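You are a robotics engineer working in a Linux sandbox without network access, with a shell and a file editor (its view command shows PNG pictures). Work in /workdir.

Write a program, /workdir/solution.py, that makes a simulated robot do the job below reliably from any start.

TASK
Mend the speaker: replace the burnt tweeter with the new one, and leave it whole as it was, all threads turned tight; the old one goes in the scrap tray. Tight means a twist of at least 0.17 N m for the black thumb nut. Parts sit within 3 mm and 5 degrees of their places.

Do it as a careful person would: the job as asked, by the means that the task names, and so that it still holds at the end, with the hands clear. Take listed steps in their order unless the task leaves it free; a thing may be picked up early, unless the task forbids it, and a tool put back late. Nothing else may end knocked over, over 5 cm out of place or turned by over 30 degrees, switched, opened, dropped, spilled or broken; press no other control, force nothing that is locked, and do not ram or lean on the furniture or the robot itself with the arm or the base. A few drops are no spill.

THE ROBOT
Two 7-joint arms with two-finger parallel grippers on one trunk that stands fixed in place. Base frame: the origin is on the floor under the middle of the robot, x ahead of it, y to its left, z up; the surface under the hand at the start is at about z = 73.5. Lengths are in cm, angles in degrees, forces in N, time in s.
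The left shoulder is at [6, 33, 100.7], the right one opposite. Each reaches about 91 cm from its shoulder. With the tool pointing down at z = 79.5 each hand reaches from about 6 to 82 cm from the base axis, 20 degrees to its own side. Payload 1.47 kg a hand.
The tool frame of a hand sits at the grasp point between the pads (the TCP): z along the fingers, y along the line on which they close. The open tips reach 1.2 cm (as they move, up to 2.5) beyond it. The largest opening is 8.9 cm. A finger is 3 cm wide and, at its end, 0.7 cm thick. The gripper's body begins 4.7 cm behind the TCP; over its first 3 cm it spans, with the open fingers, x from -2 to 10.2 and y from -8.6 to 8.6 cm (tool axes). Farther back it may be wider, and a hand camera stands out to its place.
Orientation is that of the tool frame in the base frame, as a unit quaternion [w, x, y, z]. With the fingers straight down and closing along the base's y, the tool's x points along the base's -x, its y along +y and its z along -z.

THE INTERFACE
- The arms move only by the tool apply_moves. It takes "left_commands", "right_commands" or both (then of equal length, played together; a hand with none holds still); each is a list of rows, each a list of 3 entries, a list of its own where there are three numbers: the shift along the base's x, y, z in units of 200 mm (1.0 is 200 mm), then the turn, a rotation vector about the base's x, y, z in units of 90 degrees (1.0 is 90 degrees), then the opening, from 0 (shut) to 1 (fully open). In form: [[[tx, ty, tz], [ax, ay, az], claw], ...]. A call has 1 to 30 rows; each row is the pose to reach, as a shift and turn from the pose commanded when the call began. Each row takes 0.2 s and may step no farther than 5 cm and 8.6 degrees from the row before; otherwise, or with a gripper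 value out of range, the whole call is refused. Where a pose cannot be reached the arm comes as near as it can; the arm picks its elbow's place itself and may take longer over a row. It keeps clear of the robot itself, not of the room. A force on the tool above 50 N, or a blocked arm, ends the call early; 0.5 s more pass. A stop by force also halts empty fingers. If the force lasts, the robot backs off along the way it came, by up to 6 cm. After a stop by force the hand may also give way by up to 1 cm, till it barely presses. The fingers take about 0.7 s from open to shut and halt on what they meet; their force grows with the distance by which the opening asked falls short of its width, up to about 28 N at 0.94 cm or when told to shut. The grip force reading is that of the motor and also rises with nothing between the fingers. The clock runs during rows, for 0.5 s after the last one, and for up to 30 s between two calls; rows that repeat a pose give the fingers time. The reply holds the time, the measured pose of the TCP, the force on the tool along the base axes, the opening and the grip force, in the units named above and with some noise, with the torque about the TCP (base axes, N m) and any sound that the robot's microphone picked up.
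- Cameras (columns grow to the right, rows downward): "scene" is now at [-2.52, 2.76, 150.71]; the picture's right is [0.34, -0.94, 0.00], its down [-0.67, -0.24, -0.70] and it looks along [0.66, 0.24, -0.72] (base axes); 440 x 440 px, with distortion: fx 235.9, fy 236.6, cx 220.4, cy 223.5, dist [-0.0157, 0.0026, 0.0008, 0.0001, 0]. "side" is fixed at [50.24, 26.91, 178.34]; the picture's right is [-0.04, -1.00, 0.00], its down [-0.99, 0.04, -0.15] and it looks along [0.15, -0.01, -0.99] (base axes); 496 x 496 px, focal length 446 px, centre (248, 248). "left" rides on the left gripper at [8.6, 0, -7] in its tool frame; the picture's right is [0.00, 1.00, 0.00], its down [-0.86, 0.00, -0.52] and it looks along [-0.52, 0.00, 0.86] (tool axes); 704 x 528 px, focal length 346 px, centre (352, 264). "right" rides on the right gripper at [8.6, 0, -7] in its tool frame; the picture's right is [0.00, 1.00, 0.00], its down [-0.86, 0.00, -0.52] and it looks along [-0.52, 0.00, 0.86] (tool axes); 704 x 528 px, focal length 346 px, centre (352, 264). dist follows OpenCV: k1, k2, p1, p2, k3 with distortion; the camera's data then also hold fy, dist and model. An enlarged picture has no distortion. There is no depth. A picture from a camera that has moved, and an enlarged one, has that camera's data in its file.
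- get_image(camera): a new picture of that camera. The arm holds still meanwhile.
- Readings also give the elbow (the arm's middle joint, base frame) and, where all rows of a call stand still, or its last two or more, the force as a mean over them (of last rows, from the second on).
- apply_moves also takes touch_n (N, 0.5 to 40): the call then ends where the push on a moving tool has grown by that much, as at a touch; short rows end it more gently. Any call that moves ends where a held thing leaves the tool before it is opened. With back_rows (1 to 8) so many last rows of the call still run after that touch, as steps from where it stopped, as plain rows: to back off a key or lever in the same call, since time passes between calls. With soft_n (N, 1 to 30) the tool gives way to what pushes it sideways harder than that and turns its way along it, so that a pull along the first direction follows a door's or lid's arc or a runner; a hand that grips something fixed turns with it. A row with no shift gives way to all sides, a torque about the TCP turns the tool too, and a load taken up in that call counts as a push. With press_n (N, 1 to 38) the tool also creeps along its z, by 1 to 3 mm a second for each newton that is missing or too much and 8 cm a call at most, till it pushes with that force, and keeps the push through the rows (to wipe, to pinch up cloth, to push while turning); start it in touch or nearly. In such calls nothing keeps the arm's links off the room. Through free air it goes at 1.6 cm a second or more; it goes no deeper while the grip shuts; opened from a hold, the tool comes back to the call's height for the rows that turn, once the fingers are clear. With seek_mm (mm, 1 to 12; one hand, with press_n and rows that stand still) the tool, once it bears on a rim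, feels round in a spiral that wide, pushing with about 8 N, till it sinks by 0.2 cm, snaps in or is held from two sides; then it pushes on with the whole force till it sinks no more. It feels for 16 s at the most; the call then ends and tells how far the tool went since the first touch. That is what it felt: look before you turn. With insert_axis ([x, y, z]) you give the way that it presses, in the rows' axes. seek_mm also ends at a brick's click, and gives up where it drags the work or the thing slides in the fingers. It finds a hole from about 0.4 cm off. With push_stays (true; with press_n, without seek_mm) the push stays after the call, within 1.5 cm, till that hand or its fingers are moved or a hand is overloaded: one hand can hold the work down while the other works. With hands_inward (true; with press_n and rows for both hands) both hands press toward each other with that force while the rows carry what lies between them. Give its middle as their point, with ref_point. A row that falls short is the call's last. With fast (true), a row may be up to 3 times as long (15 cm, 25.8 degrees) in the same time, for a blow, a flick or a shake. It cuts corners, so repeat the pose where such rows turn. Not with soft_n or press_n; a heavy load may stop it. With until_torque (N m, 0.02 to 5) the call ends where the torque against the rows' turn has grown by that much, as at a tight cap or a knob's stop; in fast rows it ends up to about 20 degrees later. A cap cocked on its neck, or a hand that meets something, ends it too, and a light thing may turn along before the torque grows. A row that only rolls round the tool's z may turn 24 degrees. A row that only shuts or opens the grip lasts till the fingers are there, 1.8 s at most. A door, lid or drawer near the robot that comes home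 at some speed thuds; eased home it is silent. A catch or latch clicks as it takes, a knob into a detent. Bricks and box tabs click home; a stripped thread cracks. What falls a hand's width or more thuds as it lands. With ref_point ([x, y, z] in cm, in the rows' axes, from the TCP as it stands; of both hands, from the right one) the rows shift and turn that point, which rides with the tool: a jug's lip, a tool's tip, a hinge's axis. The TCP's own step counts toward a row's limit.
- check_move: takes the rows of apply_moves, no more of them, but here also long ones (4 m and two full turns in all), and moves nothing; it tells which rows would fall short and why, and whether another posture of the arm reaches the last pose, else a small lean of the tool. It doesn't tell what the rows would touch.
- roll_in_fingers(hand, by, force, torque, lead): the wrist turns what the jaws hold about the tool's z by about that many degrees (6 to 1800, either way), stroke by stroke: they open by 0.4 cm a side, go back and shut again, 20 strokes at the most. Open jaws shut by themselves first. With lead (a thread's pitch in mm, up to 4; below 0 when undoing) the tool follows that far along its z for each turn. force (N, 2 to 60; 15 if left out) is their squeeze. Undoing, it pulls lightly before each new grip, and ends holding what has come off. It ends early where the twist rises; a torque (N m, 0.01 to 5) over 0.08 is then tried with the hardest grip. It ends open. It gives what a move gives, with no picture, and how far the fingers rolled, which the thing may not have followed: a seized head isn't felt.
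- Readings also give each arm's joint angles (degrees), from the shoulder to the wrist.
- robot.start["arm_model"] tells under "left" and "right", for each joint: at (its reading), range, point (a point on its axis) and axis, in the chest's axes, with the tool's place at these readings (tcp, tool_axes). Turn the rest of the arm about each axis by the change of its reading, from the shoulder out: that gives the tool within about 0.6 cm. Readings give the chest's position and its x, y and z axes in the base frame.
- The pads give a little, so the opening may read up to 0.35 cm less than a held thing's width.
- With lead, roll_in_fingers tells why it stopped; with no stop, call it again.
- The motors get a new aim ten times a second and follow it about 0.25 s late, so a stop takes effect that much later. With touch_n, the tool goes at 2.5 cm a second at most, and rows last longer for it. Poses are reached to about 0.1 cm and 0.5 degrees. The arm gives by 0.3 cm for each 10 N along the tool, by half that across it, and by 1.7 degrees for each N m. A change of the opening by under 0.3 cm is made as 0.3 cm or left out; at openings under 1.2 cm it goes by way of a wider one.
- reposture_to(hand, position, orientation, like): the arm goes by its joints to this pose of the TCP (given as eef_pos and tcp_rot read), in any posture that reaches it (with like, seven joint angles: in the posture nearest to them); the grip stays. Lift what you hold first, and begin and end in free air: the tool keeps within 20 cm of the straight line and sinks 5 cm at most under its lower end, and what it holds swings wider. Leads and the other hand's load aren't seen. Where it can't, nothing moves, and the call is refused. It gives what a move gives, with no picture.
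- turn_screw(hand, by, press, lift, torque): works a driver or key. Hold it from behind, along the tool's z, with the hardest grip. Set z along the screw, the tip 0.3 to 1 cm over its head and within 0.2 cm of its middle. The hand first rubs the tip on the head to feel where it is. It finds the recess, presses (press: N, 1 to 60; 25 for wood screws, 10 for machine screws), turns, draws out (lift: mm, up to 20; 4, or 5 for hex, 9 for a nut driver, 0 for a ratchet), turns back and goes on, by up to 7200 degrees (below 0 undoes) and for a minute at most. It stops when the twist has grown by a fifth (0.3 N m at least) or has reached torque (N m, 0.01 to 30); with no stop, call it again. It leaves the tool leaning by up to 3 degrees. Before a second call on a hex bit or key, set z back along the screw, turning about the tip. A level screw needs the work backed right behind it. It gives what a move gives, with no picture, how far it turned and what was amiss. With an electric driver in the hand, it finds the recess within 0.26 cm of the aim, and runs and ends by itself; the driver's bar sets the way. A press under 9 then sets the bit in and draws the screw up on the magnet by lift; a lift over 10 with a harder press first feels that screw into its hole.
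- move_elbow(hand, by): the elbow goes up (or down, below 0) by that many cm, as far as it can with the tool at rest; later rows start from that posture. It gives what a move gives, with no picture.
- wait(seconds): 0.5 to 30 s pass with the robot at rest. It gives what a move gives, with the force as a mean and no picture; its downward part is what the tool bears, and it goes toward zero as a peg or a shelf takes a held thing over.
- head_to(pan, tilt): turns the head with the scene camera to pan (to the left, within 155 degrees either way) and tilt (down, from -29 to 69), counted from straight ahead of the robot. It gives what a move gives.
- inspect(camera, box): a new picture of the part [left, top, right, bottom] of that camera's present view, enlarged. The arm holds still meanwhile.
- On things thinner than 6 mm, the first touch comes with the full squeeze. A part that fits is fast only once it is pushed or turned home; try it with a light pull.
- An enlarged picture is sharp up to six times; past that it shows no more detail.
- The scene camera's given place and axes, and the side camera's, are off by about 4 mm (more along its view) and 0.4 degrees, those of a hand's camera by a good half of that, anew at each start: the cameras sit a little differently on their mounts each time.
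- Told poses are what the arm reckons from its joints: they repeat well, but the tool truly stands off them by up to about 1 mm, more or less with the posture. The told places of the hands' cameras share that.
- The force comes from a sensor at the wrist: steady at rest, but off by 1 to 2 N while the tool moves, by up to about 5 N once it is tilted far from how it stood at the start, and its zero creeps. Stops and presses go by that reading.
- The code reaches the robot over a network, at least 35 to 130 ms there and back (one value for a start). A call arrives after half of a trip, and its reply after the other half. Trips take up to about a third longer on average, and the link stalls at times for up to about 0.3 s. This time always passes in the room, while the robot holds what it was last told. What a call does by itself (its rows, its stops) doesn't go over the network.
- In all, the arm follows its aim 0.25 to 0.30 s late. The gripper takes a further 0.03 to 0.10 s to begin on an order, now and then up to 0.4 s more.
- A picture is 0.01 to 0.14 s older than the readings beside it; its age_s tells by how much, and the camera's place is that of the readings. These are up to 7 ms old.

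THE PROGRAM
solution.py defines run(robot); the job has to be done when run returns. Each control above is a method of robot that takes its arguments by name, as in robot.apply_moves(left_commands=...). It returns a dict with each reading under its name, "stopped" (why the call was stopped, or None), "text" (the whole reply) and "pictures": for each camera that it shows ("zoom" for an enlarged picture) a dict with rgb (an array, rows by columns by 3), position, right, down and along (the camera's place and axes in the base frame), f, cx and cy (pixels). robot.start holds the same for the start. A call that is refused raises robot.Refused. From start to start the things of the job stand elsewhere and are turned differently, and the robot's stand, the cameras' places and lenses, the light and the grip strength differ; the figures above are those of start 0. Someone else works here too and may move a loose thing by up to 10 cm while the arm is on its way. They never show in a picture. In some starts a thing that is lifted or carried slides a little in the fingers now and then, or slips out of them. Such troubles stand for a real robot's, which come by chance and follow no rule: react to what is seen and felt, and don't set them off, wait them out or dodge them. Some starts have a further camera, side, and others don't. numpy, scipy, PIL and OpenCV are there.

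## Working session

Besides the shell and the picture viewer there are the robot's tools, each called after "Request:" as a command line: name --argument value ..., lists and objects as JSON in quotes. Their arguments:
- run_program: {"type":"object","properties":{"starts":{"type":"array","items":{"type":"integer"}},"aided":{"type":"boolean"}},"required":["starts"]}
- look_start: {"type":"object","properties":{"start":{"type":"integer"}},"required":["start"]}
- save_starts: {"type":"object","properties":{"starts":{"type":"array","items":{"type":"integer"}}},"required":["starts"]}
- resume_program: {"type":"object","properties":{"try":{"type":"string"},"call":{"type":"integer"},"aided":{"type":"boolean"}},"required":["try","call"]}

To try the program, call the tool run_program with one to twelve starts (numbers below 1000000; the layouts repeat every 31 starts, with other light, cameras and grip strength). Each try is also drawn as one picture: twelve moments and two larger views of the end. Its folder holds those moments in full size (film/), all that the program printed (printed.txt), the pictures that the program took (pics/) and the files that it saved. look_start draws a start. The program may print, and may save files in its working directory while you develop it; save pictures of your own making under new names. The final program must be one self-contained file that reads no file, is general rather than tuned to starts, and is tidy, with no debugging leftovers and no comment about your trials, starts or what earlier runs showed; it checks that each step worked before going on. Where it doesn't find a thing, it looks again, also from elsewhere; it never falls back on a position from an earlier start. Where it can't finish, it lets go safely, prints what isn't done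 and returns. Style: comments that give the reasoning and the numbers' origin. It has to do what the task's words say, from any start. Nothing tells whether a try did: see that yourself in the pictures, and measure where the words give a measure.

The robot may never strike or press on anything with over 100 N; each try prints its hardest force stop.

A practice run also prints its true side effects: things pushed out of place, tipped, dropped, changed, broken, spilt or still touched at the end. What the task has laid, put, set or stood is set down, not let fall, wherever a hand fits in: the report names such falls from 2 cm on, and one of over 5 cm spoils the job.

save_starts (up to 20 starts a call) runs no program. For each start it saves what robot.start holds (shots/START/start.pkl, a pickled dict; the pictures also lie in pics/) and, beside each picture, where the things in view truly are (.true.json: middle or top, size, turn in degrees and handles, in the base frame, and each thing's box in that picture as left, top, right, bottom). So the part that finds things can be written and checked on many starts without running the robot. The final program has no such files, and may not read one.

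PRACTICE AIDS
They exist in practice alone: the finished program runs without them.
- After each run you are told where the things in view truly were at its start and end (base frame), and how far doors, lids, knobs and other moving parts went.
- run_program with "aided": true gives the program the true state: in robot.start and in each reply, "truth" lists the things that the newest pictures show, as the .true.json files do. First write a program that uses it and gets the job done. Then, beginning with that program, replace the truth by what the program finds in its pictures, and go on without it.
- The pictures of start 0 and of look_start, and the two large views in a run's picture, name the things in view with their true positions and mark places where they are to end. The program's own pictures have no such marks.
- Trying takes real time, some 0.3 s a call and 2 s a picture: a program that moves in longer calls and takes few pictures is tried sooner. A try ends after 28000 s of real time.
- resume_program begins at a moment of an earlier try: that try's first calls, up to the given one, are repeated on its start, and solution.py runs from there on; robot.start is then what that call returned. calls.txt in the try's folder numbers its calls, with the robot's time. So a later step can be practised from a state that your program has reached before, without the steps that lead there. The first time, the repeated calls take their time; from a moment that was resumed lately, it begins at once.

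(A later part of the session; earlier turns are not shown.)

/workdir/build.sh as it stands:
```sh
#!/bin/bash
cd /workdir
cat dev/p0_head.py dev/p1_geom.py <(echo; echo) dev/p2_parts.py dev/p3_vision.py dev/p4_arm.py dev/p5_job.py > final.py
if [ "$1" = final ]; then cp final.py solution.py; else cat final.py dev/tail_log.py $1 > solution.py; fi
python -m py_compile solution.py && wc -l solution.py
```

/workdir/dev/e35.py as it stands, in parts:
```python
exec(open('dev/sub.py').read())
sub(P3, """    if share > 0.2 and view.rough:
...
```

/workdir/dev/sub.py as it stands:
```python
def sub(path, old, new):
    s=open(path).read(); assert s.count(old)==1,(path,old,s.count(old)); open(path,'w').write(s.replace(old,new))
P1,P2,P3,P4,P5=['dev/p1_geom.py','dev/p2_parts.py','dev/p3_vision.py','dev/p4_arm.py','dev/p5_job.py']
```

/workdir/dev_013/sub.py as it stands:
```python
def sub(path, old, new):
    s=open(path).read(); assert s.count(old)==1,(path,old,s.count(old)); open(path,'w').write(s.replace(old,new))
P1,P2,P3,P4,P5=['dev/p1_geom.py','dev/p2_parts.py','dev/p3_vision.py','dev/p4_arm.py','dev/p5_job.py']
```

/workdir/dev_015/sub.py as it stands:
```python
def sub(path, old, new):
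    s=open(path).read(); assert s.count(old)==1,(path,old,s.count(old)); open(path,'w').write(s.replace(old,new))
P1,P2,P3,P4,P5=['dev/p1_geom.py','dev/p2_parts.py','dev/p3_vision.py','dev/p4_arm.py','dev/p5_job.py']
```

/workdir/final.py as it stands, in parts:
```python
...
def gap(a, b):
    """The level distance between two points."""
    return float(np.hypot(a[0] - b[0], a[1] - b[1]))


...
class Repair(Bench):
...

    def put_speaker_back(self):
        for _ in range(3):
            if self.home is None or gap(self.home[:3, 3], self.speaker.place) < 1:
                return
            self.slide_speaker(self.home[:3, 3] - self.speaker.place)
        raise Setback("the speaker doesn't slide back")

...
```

Request:
run_program --starts '[300,301,302,303,304,305,306,307,308,309,310,311]'

```text
start 300: the program ran to its end; ended at 700 s after 377 calls; force stops 0; side effects: none; picture: runs/036_start300/film.png
truly, at the start (base frame, cm): cherry wall speaker middle [69.7, 15.9, 78.3], turned -93.0 degrees; new tweeter middle [60.6, -9.0, 75.1], turned -49.0 degrees; aluminium face plate middle [70.1, 22.7, 81.7], turned -93.0 degrees; black thumb nut middle [65.6, 23.0, 83.1], turned -93.0 degrees; black thumb nut middle [74.6, 22.4, 83.1], turned -93.0 degrees; burnt tweeter middle [70.1, 22.7, 80.8], turned -93.0 degrees; scrap top [66.0, 39.5, 73.9], turned -90.0 degrees
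truly, at the end (base frame, cm): cherry wall speaker middle [69.5, 16.0, 78.3], turned -93.0 degrees; new tweeter middle [70.0, 22.8, 80.8], turned -8.0 degrees; aluminium face plate middle [70.0, 22.9, 81.7], turned -94.0 degrees; black thumb nut middle [65.5, 23.1, 83.1], turned 158.0 degrees; black thumb nut middle [74.4, 22.5, 83.1], turned 32.0 degrees; burnt tweeter middle [66.1, 39.6, 75.5], turned -73.0 degrees; scrap top [66.0, 39.5, 73.9], turned -90.0 degrees; scrap tray middle [66.0, 39.5, 74.7], turned -90.0 degrees; leaflet middle [97.0, 34.5, 86.8], turned -81.0 degrees
Done: find the speaker, the tray and the new tweeter.
Done: measure the speaker.
Done: take off the near nut.
Done: take off the far nut.
Done: take off the face plate.
Done: put the burnt tweeter in the scrap tray.
Done: put the new tweeter in.
Done: put the face plate back.
Done: screw the far nut tight.
Done: screw the near nut tight.
Done: slide the speaker back.

start 301: the program ran to its end; ended at 828 s after 485 calls; force stops 0; side effects: none; picture: runs/036_start301/film.png
truly, at the start (base frame, cm): cherry wall speaker middle [69.9, 18.3, 78.3], turned -151.0 degrees; new tweeter middle [67.4, -12.4, 75.1], turned 80.0 degrees; aluminium face plate middle [75.8, 21.5, 81.7], turned -151.0 degrees; black thumb nut middle [73.7, 25.5, 83.1], turned -151.0 degrees; black thumb nut middle [78.0, 17.6, 83.1], turned -151.0 degrees; burnt tweeter middle [75.8, 21.6, 80.8], turned -151.0 degrees; scrap top [66.0, 39.5, 73.9], turned -90.0 degrees
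truly, at the end (base frame, cm): cherry wall speaker middle [69.2, 18.6, 78.3], turned -150.0 degrees; new tweeter middle [75.0, 22.0, 80.8], turned 52.0 degrees; aluminium face plate middle [75.1, 22.0, 81.7], turned -150.0 degrees; black thumb nut middle [72.9, 25.9, 83.1], turned 98.0 degrees; black thumb nut middle [77.3, 18.1, 83.1], turned -15.0 degrees; burnt tweeter middle [65.9, 39.7, 75.5], turned -126.0 degrees; scrap top [66.1, 39.5, 73.9], turned -90.0 degrees; scrap tray middle [66.1, 39.5, 74.7], turned -90.0 degrees; leaflet middle [99.9, 43.5, 86.8], turned -86.0 degrees
Done: find the speaker, the tray and the new tweeter.
Done: measure the speaker.
Done: take off the near nut.
Done: take off the far nut.
Done: take off the face plate.
Done: put the burnt tweeter in the scrap tray.
Trouble: the new tweeter slipped out of the fingers.
Done: put the new tweeter in.
Done: put the face plate back.
Done: screw the far nut tight.
Done: screw the near nut tight.
Done: slide the speaker back.

start 302: the program ran to its end; ended at 736 s after 401 calls; force stops 0; side effects: none; picture: runs/036_start302/film.png
truly, at the start (base frame, cm): cherry wall speaker middle [74.2, 13.5, 78.3], turned -60.0 degrees; new tweeter middle [68.1, -9.4, 75.1], turned -29.0 degrees; aluminium face plate middle [70.8, 19.4, 81.7], turned -60.0 degrees; black thumb nut middle [66.9, 17.2, 83.1], turned -60.0 degrees; black thumb nut middle [74.7, 21.7, 83.1], turned -60.0 degrees; burnt tweeter middle [70.8, 19.4, 80.8], turned -60.0 degrees; scrap top [71.0, 39.5, 73.9], turned -90.0 degrees
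truly, at the end (base frame, cm): cherry wall speaker middle [74.0, 13.6, 78.3], turned -60.0 degrees; new tweeter middle [70.7, 19.5, 80.8], turned 62.0 degrees; aluminium face plate middle [70.7, 19.5, 81.7], turned -60.0 degrees; black thumb nut middle [66.7, 17.2, 83.1], turned 73.0 degrees; black thumb nut middle [74.5, 21.7, 83.1], turned 67.0 degrees; burnt tweeter middle [70.9, 39.4, 75.5], turned -39.0 degrees; scrap top [71.0, 39.5, 73.9], turned -90.0 degrees; scrap tray middle [71.0, 39.5, 74.7], turned -90.0 degrees
Done: find the speaker, the tray and the new tweeter.
Done: measure the speaker.
Done: take off the near nut.
Done: take off the far nut.
Done: take off the face plate.
Done: put the burnt tweeter in the scrap tray.
Done: put the new tweeter in.
Done: put the face plate back.
Done: screw the far nut tight.
Done: screw the near nut tight.
Done: slide the speaker back.

start 303: the program ran to its end; ended at 716 s after 419 calls; force stops 0; side effects: none; picture: runs/036_start303/film.png
truly, at the start (base frame, cm): cherry wall speaker middle [68.9, 5.5, 78.3], turned -98.0 degrees; new tweeter middle [72.7, -13.5, 75.1], turned -158.0 degrees; aluminium face plate middle [69.9, 12.2, 81.7], turned -98.0 degrees; black thumb nut middle [65.4, 12.8, 83.1], turned -98.0 degrees; black thumb nut middle [74.3, 11.6, 83.1], turned -98.0 degrees; burnt tweeter middle [69.9, 12.2, 80.8], turned -98.0 degrees; scrap top [66.0, 39.5, 73.9], turned -90.0 degrees
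truly, at the end (base frame, cm): cherry wall speaker middle [68.2, 5.9, 78.3], turned -98.0 degrees; new tweeter middle [69.2, 12.6, 80.8], turned -21.0 degrees; aluminium face plate middle [69.2, 12.6, 81.7], turned -98.0 degrees; black thumb nut middle [64.7, 13.3, 83.1], turned -22.0 degrees; black thumb nut middle [73.6, 12.0, 83.1], turned -8.0 degrees; burnt tweeter middle [66.1, 39.6, 75.5], turned -75.0 degrees; scrap top [66.0, 39.5, 73.9], turned -90.0 degrees; scrap tray middle [66.0, 39.5, 74.7], turned -90.0 degrees; leaflet middle [97.7, 36.4, 86.8], turned -82.0 degrees; leaflet middle [98.6, -12.0, 86.8], turned 90.0 degrees
Done: find the speaker, the tray and the new tweeter.
Done: measure the speaker.
Done: take off the near nut.
Done: take off the far nut.
Done: take off the face plate.
Done: put the burnt tweeter in the scrap tray.
Done: put the new tweeter in.
Done: put the face plate back.
Done: screw the far nut tight.
Done: screw the near nut tight.
Done: slide the speaker back.

start 304: the program ran to its end; ended at 771 s after 424 calls; force stops 0; side effects: none; picture: runs/036_start304/film.png
truly, at the start (base frame, cm): cherry wall speaker middle [71.5, 11.5, 78.3], turned -88.0 degrees; new tweeter middle [80.0, -11.8, 75.1], turned 39.0 degrees; aluminium face plate middle [71.3, 18.3, 81.7], turned -88.0 degrees; black thumb nut middle [66.8, 18.1, 83.1], turned -88.0 degrees; black thumb nut middle [75.8, 18.4, 83.1], turned -88.0 degrees; burnt tweeter middle [71.3, 18.3, 80.8], turned -88.0 degrees; scrap top [66.0, 39.5, 73.9], turned -90.0 degrees; scrap tray middle [66.0, 39.5, 74.7], turned -90.0 degrees
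truly, at the end (base frame, cm): cherry wall speaker middle [70.8, 11.9, 78.3], turned -88.0 degrees; new tweeter middle [70.5, 18.7, 80.8], turned 67.0 degrees; aluminium face plate middle [70.6, 18.7, 81.7], turned -88.0 degrees; black thumb nut middle [66.1, 18.5, 83.1], turned 68.0 degrees; black thumb nut middle [75.0, 18.9, 83.1], turned 43.0 degrees; burnt tweeter middle [65.9, 39.6, 75.5], turned -67.0 degrees; scrap top [66.1, 39.5, 73.9], turned -90.0 degrees; scrap tray middle [66.1, 39.5, 74.7], turned -90.0 degrees; leaflet middle [94.6, 48.5, 86.8], turned -87.0 degrees
Done: find the speaker, the tray and the new tweeter.
Done: measure the speaker.
Done: take off the near nut.
Done: take off the far nut.
Done: take off the face plate.
Done: put the burnt tweeter in the scrap tray.
Done: put the new tweeter in.
Done: put the face plate back.
Done: screw the far nut tight.
Done: screw the near nut tight.
Done: slide the speaker back.

start 305: the program ran to its end; ended at 692 s after 380 calls; force stops 0; side effects: none; picture: runs/036_start305/film.png
truly, at the start (base frame, cm): cherry wall speaker middle [67.8, 10.9, 78.3], turned -100.0 degrees; new tweeter middle [59.1, -13.3, 75.1], turned -62.0 degrees; aluminium face plate middle [69.0, 17.6, 81.7], turned -100.0 degrees; black thumb nut middle [64.6, 18.4, 83.1], turned -100.0 degrees; black thumb nut middle [73.4, 16.8, 83.1], turned -100.0 degrees; burnt tweeter middle [69.0, 17.6, 80.8], turned -100.0 degrees; scrap top [66.0, 39.5, 73.9], turned -90.0 degrees
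truly, at the end (base frame, cm): cherry wall speaker middle [67.8, 11.0, 78.3], turned -100.0 degrees; new tweeter middle [69.0, 17.7, 80.8], turned -28.0 degrees; aluminium face plate middle [69.1, 17.7, 81.7], turned -100.0 degrees; black thumb nut middle [64.6, 18.5, 83.1], turned 4.0 degrees; black thumb nut middle [73.4, 16.8, 83.1], turned 20.0 degrees; burnt tweeter middle [66.1, 39.3, 75.5], turned -79.0 degrees; scrap top [66.0, 39.5, 73.9], turned -90.0 degrees; scrap tray middle [66.0, 39.5, 74.7], turned -90.0 degrees
Done: find the speaker, the tray and the new tweeter.
Done: measure the speaker.
Done: take off the near nut.
Done: take off the far nut.
Done: take off the face plate.
Done: put the burnt tweeter in the scrap tray.
Done: put the new tweeter in.
Done: put the face plate back.
Done: screw the far nut tight.
Done: screw the near nut tight.
Done: slide the speaker back.

start 306: the program ran to its end; ended at 771 s after 423 calls; force stops 0; side effects: none; picture: runs/036_start306/film.png
truly, at the start (base frame, cm): cherry wall speaker middle [68.1, 15.8, 78.3], turned -126.0 degrees; new tweeter middle [60.8, -7.4, 75.1], turned 65.0 degrees; aluminium face plate middle [72.1, 21.2, 81.7], turned -126.0 degrees; black thumb nut middle [68.5, 23.9, 83.1], turned -126.0 degrees; black thumb nut middle [75.8, 18.6, 83.1], turned -126.0 degrees; burnt tweeter middle [72.1, 21.3, 80.8], turned -126.0 degrees; scrap top [66.0, 44.5, 73.9], turned -90.0 degrees; scrap tray middle [66.0, 44.5, 74.7], turned -90.0 degrees
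truly, at the end (base frame, cm): cherry wall speaker middle [67.5, 16.2, 78.3], turned -125.0 degrees; new tweeter middle [71.4, 21.8, 80.8], turned 60.0 degrees; aluminium face plate middle [71.4, 21.9, 81.7], turned -125.0 degrees; black thumb nut middle [67.7, 24.3, 83.1], turned -15.0 degrees; black thumb nut middle [75.1, 19.2, 83.1], turned 139.0 degrees; burnt tweeter middle [66.0, 44.4, 75.5], turned -98.0 degrees; scrap top [66.0, 44.5, 73.9], turned -90.0 degrees; scrap tray middle [66.0, 44.5, 74.7], turned -90.0 degrees; leaflet middle [94.8, 56.1, 86.8], turned -75.0 degrees; leaflet middle [98.6, -7.0, 86.8], turned 90.0 degrees
Done: find the speaker, the tray and the new tweeter.
Done: measure the speaker.
Done: take off the near nut.
Done: take off the far nut.
Done: take off the face plate.
Trouble: the burnt tweeter slipped out of the fingers.
Done: put the burnt tweeter in the scrap tray.
Done: put the new tweeter in.
Done: put the face plate back.
Done: screw the far nut tight.
Done: screw the near nut tight.
Done: slide the speaker back.

start 307: the program ran to its end; ended at 698 s after 400 calls; force stops 0; side effects: none; picture: runs/036_start307/film.png
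truly, at the start (base frame, cm): cherry wall speaker middle [71.9, 23.8, 78.3], turned -73.0 degrees; new tweeter middle [76.5, -1.1, 75.1], turned 18.0 degrees; aluminium face plate middle [69.8, 30.3, 81.7], turned -73.0 degrees; black thumb nut middle [65.5, 29.0, 83.1], turned -73.0 degrees; black thumb nut middle [74.1, 31.7, 83.1], turned -73.0 degrees; burnt tweeter middle [69.8, 30.3, 80.8], turned -73.0 degrees; scrap top [66.0, 49.5, 73.9], turned -90.0 degrees; scrap tray middle [66.0, 49.5, 74.7], turned -90.0 degrees
truly, at the end (base frame, cm): cherry wall speaker middle [71.9, 24.0, 78.3], turned -73.0 degrees; new tweeter middle [70.0, 30.5, 80.8], turned 66.0 degrees; aluminium face plate middle [69.9, 30.5, 81.7], turned -73.0 degrees; black thumb nut middle [65.6, 29.2, 83.1], turned 60.0 degrees; black thumb nut middle [74.2, 31.8, 83.1], turned 43.0 degrees; burnt tweeter middle [65.9, 49.4, 75.5], turned -57.0 degrees; scrap top [66.0, 49.5, 73.9], turned -90.0 degrees; scrap tray middle [66.0, 49.5, 74.7], turned -90.0 degrees
Done: find the speaker, the tray and the new tweeter.
Done: measure the speaker.
Done: take off the near nut.
Done: take off the far nut.
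Done: take off the face plate.
Done: put the burnt tweeter in the scrap tray.
Done: put the new tweeter in.
Done: put the face plate back.
Done: screw the far nut tight.
Done: screw the near nut tight.
Done: slide the speaker back.

start 308: the program ran to its end; ended at 818 s after 452 calls; force stops 0; side effects: none; picture: runs/036_start308/film.png
truly, at the start (base frame, cm): cherry wall speaker middle [70.3, 16.8, 78.3], turned -107.0 degrees; new tweeter middle [67.0, -9.2, 75.1], turned 84.0 degrees; aluminium face plate middle [72.3, 23.3, 81.7], turned -107.0 degrees; black thumb nut middle [68.0, 24.6, 83.1], turned -107.0 degrees; black thumb nut middle [76.6, 22.0, 83.1], turned -107.0 degrees; burnt tweeter middle [72.3, 23.3, 80.8], turned -107.0 degrees; scrap top [66.0, 39.5, 73.9], turned -90.0 degrees; scrap tray middle [66.0, 39.5, 74.7], turned -90.0 degrees
truly, at the end (base frame, cm): cherry wall speaker middle [69.7, 17.3, 78.3], turned -106.0 degrees; new tweeter middle [71.5, 23.9, 80.8], turned 103.0 degrees; aluminium face plate middle [71.6, 23.8, 81.7], turned -106.0 degrees; black thumb nut middle [67.2, 25.0, 83.1], turned 9.0 degrees; black thumb nut middle [75.9, 22.6, 83.1], turned 63.0 degrees; burnt tweeter middle [66.0, 39.4, 75.5], turned -83.0 degrees; scrap top [66.0, 39.5, 73.9], turned -90.0 degrees; scrap tray middle [66.0, 39.5, 74.7], turned -90.0 degrees; leaflet middle [97.2, 50.9, 86.8], turned -80.0 degrees
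Done: find the speaker, the tray and the new tweeter.
Done: measure the speaker.
Done: take off the near nut.
Done: take off the far nut.
Done: take off the face plate.
Done: put the burnt tweeter in the scrap tray.
Done: put the new tweeter in.
Done: put the face plate back.
Trouble: the far nut slipped out of the fingers.
Done: screw the far nut tight.
Done: screw the near nut tight.
Done: slide the speaker back.

start 309: the program ran to its end; ended at 776 s after 442 calls; force stops 0; side effects: none; picture: runs/036_start309/film.png
truly, at the start (base frame, cm): cherry wall speaker middle [74.5, 15.0, 78.3], turned -104.0 degrees; new tweeter middle [55.3, 0.4, 75.1], turned 95.0 degrees; aluminium face plate middle [76.1, 21.6, 81.7], turned -104.0 degrees; black thumb nut middle [71.7, 22.7, 83.1], turned -104.0 degrees; black thumb nut middle [80.5, 20.5, 83.1], turned -104.0 degrees; burnt tweeter middle [76.1, 21.6, 80.8], turned -104.0 degrees; scrap top [66.0, 39.5, 73.9], turned -90.0 degrees; scrap tray middle [66.0, 39.5, 74.7], turned -90.0 degrees
truly, at the end (base frame, cm): cherry wall speaker middle [73.7, 15.6, 78.3], turned -105.0 degrees; new tweeter middle [75.5, 22.1, 80.8], turned 106.0 degrees; aluminium face plate middle [75.5, 22.2, 81.7], turned -106.0 degrees; black thumb nut middle [71.2, 23.4, 83.1], turned 18.0 degrees; black thumb nut middle [79.8, 21.0, 83.1], turned 15.0 degrees; burnt tweeter middle [66.1, 39.3, 75.5], turned -83.0 degrees; scrap top [66.0, 39.5, 73.9], turned -90.0 degrees; scrap tray middle [66.0, 39.5, 74.7], turned -90.0 degrees; leaflet middle [98.6, 39.5, 86.8], turned -83.0 degrees
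Done: find the speaker, the tray and the new tweeter.
Done: measure the speaker.
Done: take off the near nut.
Done: take off the far nut.
Done: take off the face plate.
Done: put the burnt tweeter in the scrap tray.
Trouble: the new tweeter slipped out of the fingers.
Done: put the new tweeter in.
Done: put the face plate back.
Done: screw the far nut tight.
Done: screw the near nut tight.
Trouble: the speaker doesn't slide back.
Done: slide the speaker back.

start 310: the program ran to its end; ended at 673 s after 376 calls; force stops 0; side effects: none; picture: runs/036_start310/film.png
truly, at the start (base frame, cm): cherry wall speaker middle [67.3, 26.4, 78.3], turned -111.0 degrees; new tweeter middle [66.0, 2.5, 75.1], turned 76.0 degrees; aluminium face plate middle [69.7, 32.8, 81.7], turned -111.0 degrees; black thumb nut middle [65.5, 34.4, 83.1], turned -111.0 degrees; black thumb nut middle [73.9, 31.2, 83.1], turned -111.0 degrees; burnt tweeter middle [69.7, 32.8, 80.8], turned -111.0 degrees; scrap top [66.0, 49.5, 73.9], turned -90.0 degrees; scrap tray middle [66.0, 49.5, 74.7], turned -90.0 degrees
truly, at the end (base frame, cm): cherry wall speaker middle [67.2, 26.5, 78.3], turned -111.0 degrees; new tweeter middle [69.7, 32.8, 80.8], turned 85.0 degrees; aluminium face plate middle [69.7, 32.8, 81.7], turned -111.0 degrees; black thumb nut middle [65.5, 34.5, 83.1], turned 135.0 degrees; black thumb nut middle [73.9, 31.2, 83.1], turned 46.0 degrees; burnt tweeter middle [65.9, 49.6, 75.5], turned -95.0 degrees; scrap top [66.0, 49.5, 73.9], turned -90.0 degrees; scrap tray middle [66.0, 49.5, 74.7], turned -90.0 degrees; leaflet middle [95.0, 49.9, 86.8], turned -87.0 degrees
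Done: find the speaker, the tray and the new tweeter.
Done: measure the speaker.
Done: take off the near nut.
Done: take off the far nut.
Done: take off the face plate.
Done: put the burnt tweeter in the scrap tray.
Done: put the new tweeter in.
Done: put the face plate back.
Done: screw the far nut tight.
Done: screw the near nut tight.
Done: slide the speaker back.

start 311: the program ran to its end; ended at 704 s after 382 calls; force stops 0; side effects: none; picture: runs/036_start311/film.png
truly, at the start (base frame, cm): cherry wall speaker middle [67.3, 21.6, 78.3], turned -40.0 degrees; new tweeter middle [57.4, 1.5, 75.1], turned 39.0 degrees; aluminium face plate middle [62.1, 26.0, 81.7], turned -40.0 degrees; black thumb nut middle [59.2, 22.5, 83.1], turned -40.0 degrees; black thumb nut middle [65.0, 29.4, 83.1], turned -40.0 degrees; burnt tweeter middle [62.1, 26.0, 80.8], turned -40.0 degrees; scrap top [66.0, 44.5, 73.9], turned -90.0 degrees; scrap tray middle [66.0, 44.5, 74.7], turned -90.0 degrees
truly, at the end (base frame, cm): cherry wall speaker middle [67.2, 21.7, 78.3], turned -41.0 degrees; new tweeter middle [62.1, 26.1, 80.8], turned 117.0 degrees; aluminium face plate middle [62.1, 26.2, 81.7], turned -41.0 degrees; black thumb nut middle [59.1, 22.8, 83.1], turned 83.0 degrees; black thumb nut middle [65.1, 29.5, 83.1], turned 77.0 degrees; burnt tweeter middle [65.9, 44.4, 75.5], turned -29.0 degrees; scrap top [66.0, 44.5, 73.9], turned -90.0 degrees; scrap tray middle [66.0, 44.5, 74.7], turned -90.0 degrees
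Done: find the speaker, the tray and the new tweeter.
Done: measure the speaker.
Done: take off the near nut.
Done: take off the far nut.
Done: take off the face plate.
Done: put the burnt tweeter in the scrap tray.
Done: put the new tweeter in.
Done: put the face plate back.
Done: screw the far nut tight.
Done: screw the near nut tight.
Done: slide the speaker back.
```

```bash
cd /workdir; awk '/screw the near nut tight/{f=1} f' runs/036_start309/log.txt | cut -c1-190 | head -70
```

```text
## Done: screw the near nut tight.
412 t734.9 set_claw<slide_speaker<put_speaker_back l [66.72, 23.66, 89.19] f-128.2 l0.0 F [-0.3, 0.1, -0.2] T -0.01 w 7.56 g 0.1
413 t738.7 move<travel<slide_speaker<put_speaker_back l [69.28, 23.31, 87.47] f-8.9 l0.3 F [-0.6, 0.8, -0.2] T -0.01 w 7.56 g 0.1
414 get_image look<slide_speaker<put_speaker_back
    see speaker 1.5 True [71.27 23.03 81.  ] -8.7 [0.93, 0.92, 0.89, 0.89]  TRUE []
415 t740.0 move<close_on<slide_speaker<put_speaker_back l [69.25, 23.33, 86.49] f-8.6 l0.3 F [-0.1, 0.6, 0.1] T -0.01 w 7.56 g 0.1
416 t742.2 close_on<slide_speaker<put_speaker_back l [69.26, 23.41, 83.48] f-8.6 l0.3 F [-0.2, 0.6, 0.2] T -0.01 w 7.56 g 0.1
417 t743.8 set_claw<close_on<slide_speaker<put_speaker_back l [69.3, 23.31, 83.51] f-8.8 l0.3 F [-0.2, 1.1, -0.1] T -0.18 w 5.6 g 27.8
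418 t746.8 slide_speaker<put_speaker_back l [73.67, 22.54, 83.2] f-10.3 l0.9 F [-14.6, 8.6, 3.2] T -0.89 w 5.76 g 27.8
419 t748.5 set_claw<slide_speaker<put_speaker_back l [73.7, 22.54, 83.21] f-10.3 l0.8 F [-0.3, 0.3, 0.1] T -0.01 w 7.56 g 0.1
420 t749.9 move<rise<slide_speaker<put_speaker_back l [74.14, 21.94, 88.44] f-8.8 l0.3 F [0.0, 0.5, -0.3] T 0.0 w 7.56 g 0.1
421 get_image look<slide_speaker<put_speaker_back
    see speaker 1.5 True [74.64 22.32 81.  ] -13.2 [0.9, 0.89, 0.1]  TRUE []
422 t750.9 set_claw<slide_speaker<put_speaker_back l [74.14, 21.95, 88.43] f-8.8 l0.3 F [0.0, 0.6, -0.3] T 0.0 w 7.56 g 0.1
423 t751.9 move<travel<slide_speaker<put_speaker_back l [72.66, 22.82, 87.41] f-13.3 l0.2 F [0.1, 0.5, -0.1] T -0.03 w 7.56 g 0.0
424 get_image look<slide_speaker<put_speaker_back
    see speaker 1.5 True [74.69 22.35 81.  ] -13.2 [0.93, 0.93, 0.9, 0.9]  TRUE []
425 t753.2 move<close_on<slide_speaker<put_speaker_back l [72.72, 22.79, 86.51] f-13.2 l0.3 F [0.1, 0.6, 0.2] T -0.02 w 7.56 g 0.1
426 t755.5 close_on<slide_speaker<put_speaker_back l [72.71, 22.79, 83.42] f-13.2 l0.3 F [0.0, 0.3, 0.0] T -0.02 w 7.56 g 0.1
427 t757.2 set_claw<close_on<slide_speaker<put_speaker_back l [72.7, 22.75, 83.47] f-13.3 l0.1 F [-0.4, 0.6, 0.0] T 0.09 w 5.6 g 28.0
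428 t758.9 slide_speaker<put_speaker_back l [73.72, 22.63, 83.33] f-14.1 l1.3 F [-15.8, 7.9, 4.2] T -0.74 w 5.64 g 28.2
429 t760.8 set_claw<slide_speaker<put_speaker_back l [73.71, 22.64, 83.33] f-14.6 l1.3 F [-0.4, 0.5, -0.1] T -0.02 w 7.6 g 0.1
430 t762.2 move<rise<slide_speaker<put_speaker_back l [74.22, 22.08, 88.45] f-13.1 l0.3 F [0.1, 0.4, -0.1] T -0.01 w 7.6 g 0.0
431 get_image look<slide_speaker<put_speaker_back
    see speaker 1.5 True [75.33 22.23 81.  ] -14.6 [0.93, 0.92, 0.12]  TRUE []
432 t763.2 set_claw<slide_speaker<put_speaker_back l [74.22, 22.09, 88.42] f-13.1 l0.3 F [0.0, 0.4, -0.2] T -0.01 w 7.6 g 0.0
433 t764.3 move<travel<slide_speaker<put_speaker_back l [73.36, 22.74, 87.42] f-14.6 l0.3 F [0.0, 0.2, 0.0] T -0.01 w 7.6 g 0.1
434 get_image look<slide_speaker<put_speaker_back
    see speaker 1.5 True [75.34 22.26 81.  ] -14.7 [0.93, 0.93, 0.9, 0.9]  TRUE []
435 t765.6 move<close_on<slide_speaker<put_speaker_back l [73.42, 22.74, 86.49] f-14.6 l0.3 F [-0.1, 0.5, -0.2] T -0.01 w 7.6 g 0.0
436 t767.8 close_on<slide_speaker<put_speaker_back l [73.48, 22.75, 83.45] f-14.6 l0.3 F [0.0, 0.6, 0.2] T -0.01 w 7.6 g 0.0
437 t769.4 set_claw<close_on<slide_speaker<put_speaker_back l [73.43, 22.72, 83.47] f-14.8 l0.3 F [2.0, -1.8, 0.0] T 0.02 w 5.6 g 27.9
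438 t770.8 slide_speaker<put_speaker_back l [73.72, 22.72, 83.44] f-15.4 l1.0 F [-15.2, 6.2, 4.7] T -0.55 w 5.6 g 28.7
439 t772.2 set_claw<slide_speaker<put_speaker_back l [73.76, 22.71, 83.43] f-15.4 l0.8 F [0.1, 0.3, -0.4] T -0.02 w 7.56 g 0.1
440 t773.7 move<rise<slide_speaker<put_speaker_back l [74.28, 22.2, 88.44] f-14.9 l0.2 F [0.1, 0.5, -0.3] T -0.03 w 7.56 g 0.1
441 get_image look<slide_speaker<put_speaker_back
    see speaker 1.5 True [75.56 22.26 81.  ] -15.1 [0.92, 0.91, 0.1]  TRUE []
## Trouble: the speaker doesn't slide back.
## Done: slide the speaker back.
442 t775.5 move<rise<let_go l [72.62, 22.38, 99.04] f-14.9 l0.2 F [0.1, 0.6, 0.0] T -0.03 w 7.6 g 0.1
```

```bash
cd /workdir && cat dev/marg.py | head -60; python dev/marg.py '036_*'
```

```text
import re,glob,sys
for f in sorted(glob.glob(f'runs/{sys.argv[1]}/log.txt')):
    L=open(f).read().split('\n'); tw=[]; cur=[]; sh={}; fal={}; fmax=0; seek=0; held=[]
    for i,l in enumerate(L):
        if 'roll<tighten' in l: cur.append(float(re.search(r' T (\S+)',l)[1]))
        elif cur: tw.append((sorted(cur)[-3],cur[-1])); cur=[]
        m=re.match(r'    see (.*?) ([\d.]+) (True|False) .*?\[([\d., ]*)\] (\[.*?\])? ?TRUE',l)
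        if m:
            k=m[1].split()[-1]; v=re.findall(r'\[([\d., ]*)\]',l[l.index(m[3]):l.index('TRUE')])
            if m[3]=='True':
                v=[float(x) for x in v[-1].split(',')]; sh[k]=min(sh.get(k,1),max(v))
            else: fal[k]=fal.get(k,0)+1
        m=re.search(r'F \[(.*?)\]',l)
        if m: fmax=max(fmax,sum(float(x)**2 for x in m[1].split(','))**.5)
        if re.match(r'\d+ t\S+ seat<',l): seek+=1
    print(f.split('/')[1],tw,sh,'miss',fal,'F',round(fmax),'seek',seek)
036_start300 [(0.35, 0.09), (0.41, 0.32)] {'speaker': 0.86, 'tray': 0.78, 'tweeter': 0.89, 'nut': 0.68, 'plate': 0.93} miss {'tweeter': 4, 'nut': 2} F 9 seek 0
036_start301 [(0.36, 0.24), (0.37, 0.33)] {'speaker': 0.88, 'tray': 0.67, 'tweeter': 0.79, 'nut': 0.7, 'plate': 0.92} miss {'tweeter': 4, 'nut': 3} F 15 seek 0
036_start302 [(0.35, 0.28), (0.37, 0.35)] {'speaker': 0.85, 'tray': 0.87, 'tweeter': 0.85, 'nut': 0.7, 'plate': 0.86} miss {'tweeter': 4} F 8 seek 0
036_start303 [(0.4, 0.22), (0.46, 0.38)] {'speaker': 0.91, 'tray': 0.86, 'tweeter': 0.81, 'nut': 0.74, 'plate': 0.94} miss {'speaker': 7} F 18 seek 0
036_start304 [(0.22, 0.2), (0.38, 0.41)] {'speaker': 0.9, 'tray': 0.75, 'tweeter': 0.82, 'nut': 0.74, 'plate': 0.92} miss {'tweeter': 4, 'speaker': 5} F 16 seek 0
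036_start305 [(0.35, 0.2), (0.38, 0.4)] {'speaker': 0.78, 'tray': 0.65, 'tweeter': 0.9, 'nut': 0.71, 'plate': 0.92} miss {'tweeter': 4} F 9 seek 0
036_start306 [(0.25, 0.12), (0.22, 0.22)] {'speaker': 0.9, 'tray': 0.68, 'tweeter': 0.89, 'nut': 0.72, 'plate': 0.92} miss {'tweeter': 4} F 18 seek 0
036_start307 [(0.36, 0.19), (0.32, 0.29)] {'speaker': 0.88, 'tray': 0.8, 'tweeter': 0.85, 'nut': 0.75, 'plate': 0.94} miss {'nut': 4, 'tweeter': 2} F 12 seek 0
036_start308 [(0.36, 0.18), (0.33, 0.34)] {'speaker': 0.89, 'tray': 0.89, 'tweeter': 0.9, 'nut': 0.7, 'plate': 0.95} miss {'tweeter': 4} F 16 seek 0
036_start309 [(0.35, 0.23), (0.36, 0.24)] {'speaker': 0.8, 'tray': 0.67, 'tweeter': 0.87, 'nut': 0.73, 'plate': 0.95} miss {'nut': 2} F 18 seek 0
036_start310 [(0.41, 0.33), (0.38, 0.2)] {'speaker': 0.77, 'tray': 0.9, 'tweeter': 0.85, 'nut': 0.75, 'plate': 0.87} miss {'tweeter': 4} F 9 seek 0
036_start311 [(0.35, 0.37), (0.37, 0.29)] {'speaker': 0.9, 'tray': 0.93, 'tweeter': 0.86, 'nut': 0.73, 'plate': 0.94} miss {'tweeter': 4} F 10 seek 0
```

```bash
cd /workdir && python - <<'EOF'
exec(open('dev/sub.py').read())
sub(P5,'''    def put_speaker_back(self):
        for _ in range(3):
            if self.home is None or gap(self.home[:3, 3], self.speaker.place) < 1:
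                return
''','''    def put_speaker_back(self):
        # At full stretch the arm gives by up to 1 cm under the drag, well inside the task's 5 cm.
        for _ in range(4):
            if self.home is None or gap(self.home[:3, 3], self.speaker.place) < 1.5:
                return
''')
EOF
./build.sh; for r in runs/021_* runs/031_* runs/032_* runs/033_* runs/036_*; do awk -v r=$(basename $r) '/slipped out/{print r, prev; want=1} /^    measure/{if(want){print "     ", substr($0,1,170); if ($0 ~ / True /) want=0}} /^[0-9]+ t/{prev=substr($0,1,120)}' $r/log.txt; done
```

```text
1706 solution.py
021_start149 189 t370.1 move<travel<scrap_burnt_tweeter l [68.04, 29.28, 89.61] f-4.5 l0.2 F [0.1, 0.3, -0.1] T 0.0 w 0.0 g 22.7 stop
          measure burnt tweeter True [69.18 23.41 82.8 ] 0.0 TRUE []
021_start149 296 t556.8 move<travel<line_up<seat l [61.47, 62.03, 87.25] f27.7 l0.2 F [-0.4, 0.6, -0.7] T 0.0 w 0.0 g 20.3 stopped in
          measure face plate True [61.76 61.96 73.5 ] 0.0 TRUE []
031_start201 163 t316.8 lower<set_down<set_aside<take_off_plate l [62.74, 62.52, 77.32] f27.4 l0.2 F [-0.6, -1.3, 2.6] T -0.01 w 0.0 
          measure face plate True [63.08 61.57 73.5 ] 0.0 TRUE []
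031_start201 274 t486.6 pick_up<fetch<fit_plate l [62.54, 62.51, 78.53] f27.7 l0.1 F [0.1, -0.4, 0.1] T -0.01 w 2.15 g 3.3 elbow [28.
          measure face plate True [62.45 62.65 73.5 ] 0.0 TRUE []
031_start209 195 t349.6 move<travel<set_aside<fetch l [67.61, -9.24, 89.05] f-30.2 l9.9 F [0.0, -0.1, 0.2] T 0.02 w 0.0 g 23.5 stoppe
          measure new tweeter True [68.96 -7.6  75.3 ] 0.0 TRUE []
031_start210 140 t275.1 move<travel<set_aside<take_off_nut l [64.09, 28.48, 88.04] f-4.0 l0.2 F [0.0, -0.2, 0.0] T -0.01 w 0.0 g 23.0
          measure far nut True [65.02 26.58 73.5 ] 0.0 TRUE []
032_start213 233 t417.3 move<travel<set_aside<fetch l [68.47, 68.43, 87.8] f28.6 l10.1 F [0.8, 0.9, 0.1] T 0.0 w 2.83 g 3.0 elbow [29
          measure face plate True [70.1  64.39 73.5 ] 0.0 TRUE []
032_start218 185 t344.4 lower<set_down<scrap_burnt_tweeter l [66.07, 44.24, 79.97] f10.6 l0.3 F [1.0, -0.6, -0.4] T -0.01 w 0.0 g 3.3
          measure burnt tweeter True [65.95 44.41 75.7 ] 0.0 TRUE []
032_start218 213 t411.3 move<travel<scrap_burnt_tweeter l [66.08, 44.24, 88.34] f10.4 l0.4 F [0.3, 0.1, -0.2] T 0.01 w 1.6 g 3.1 stop
          measure burnt tweeter True [66.71 40.68 76.03] 67.0 TRUE []
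033_start225 227 t420.4 move<travel<line_up<seat l [71.65, 20.21, 89.64] f-50.7 l0.3 F [-0.2, 0.7, 0.1] T 0.0 w 0.0 g 21.9 stopped in
          measure new tweeter True [70.49 18.07 82.8 ] 0.0 TRUE []
033_start226 167 t303.7 lower<set_down<set_aside<take_off_plate l [66.79, 56.5, 77.44] f21.2 l0.4 F [0.4, -0.7, 2.6] T -0.01 w 1.87 g
          measure face plate True [65.81 58.25 73.5 ] 0.0 TRUE []
033_start226 245 t425.4 move<travel<set_aside<fetch l [58.36, -18.46, 89.63] f-90.0 l10.1 F [0.1, 0.1, -0.3] T 0.0 w 0.99 g 3.2 stopp
          measure new tweeter True [ 56.98 -18.79  75.3 ] 0.0 TRUE []
033_start226 313 t536.6 pick_up<fetch<fit_plate l [65.59, 56.55, 78.46] f21.4 l0.1 F [0.2, 0.2, -0.1] T 0.01 w 0.97 g 3.6 stopped in 
          measure face plate True [65.49 56.61 73.5 ] 0.0 TRUE []
033_start229 215 t380.1 move<travel<line_up<seat l [61.58, 8.0, 89.61] f-30.1 l0.2 F [-0.1, 0.0, 0.6] T 0.0 w 0.0 g 19.0 stopped in r
          measure new tweeter True [59.28  9.7  75.3 ] 0.0 TRUE []
033_start229 359 t620.6 pick_up<fetch<start_nut<screw_on l [61.46, 1.0, 78.9] f-44.9 l0.3 F [-0.2, -0.6, 0.3] T 0.0 w 0.0 g 20.4 stop
          measure near nut True [61.54  1.03 73.5 ] 0.0 TRUE []
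033_start240 199 t357.2 move<travel<set_aside<fetch l [67.68, -9.22, 89.6] f-30.1 l10.0 F [0.4, -0.4, 0.3] T 0.0 w 2.28 g 3.4 heard: 
          measure new tweeter True [ 66.14 -12.35  75.3 ] 0.0 TRUE []
033_start240 227 t406.7 move<travel<set_aside<fetch l [65.67, -11.94, 89.66] f-44.1 l10.2 F [0.3, -0.4, -0.4] T 0.01 w 0.04 g 3.4 sto
          measure new tweeter True [ 66.78 -11.57  75.3 ] 0.0 TRUE []
036_start301 230 t391.1 move<travel<line_up<seat l [66.85, 10.6, 89.74] f-47.5 l0.6 F [-0.2, -0.5, 0.2] T 0.01 w 0.0 g 22.3 stopped i
          measure new tweeter True [66.88  4.36 75.65] 66.6 TRUE []
036_start306 183 t332.2 pick_up<fetch<scrap_burnt_tweeter l [71.03, 21.89, 85.62] f-15.1 l0.0 F [-0.1, 0.6, 0.0] T -0.01 w 0.0 g 17.5
          measure burnt tweeter True [71.01 21.92 81.  ] 0.0 TRUE []
036_start308 272 t471.9 move<travel<line_up<start_nut l [72.49, 17.71, 87.98] f18.2 l0.3 F [0.4, -0.2, -0.4] T -0.01 w 0.0 g 22.6 sto
          measure far nut True [69.81 13.06 81.  ] 0.0 TRUE []
036_start309 203 t362.8 move<travel<line_up<seat l [55.24, 0.42, 89.05] f-30.3 l0.4 F [-0.4, 0.2, -0.3] T -0.01 w 0.0 g 20.4 stopped 
          measure new tweeter True [54.23 -1.78 75.3 ] 0.0 TRUE []
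```

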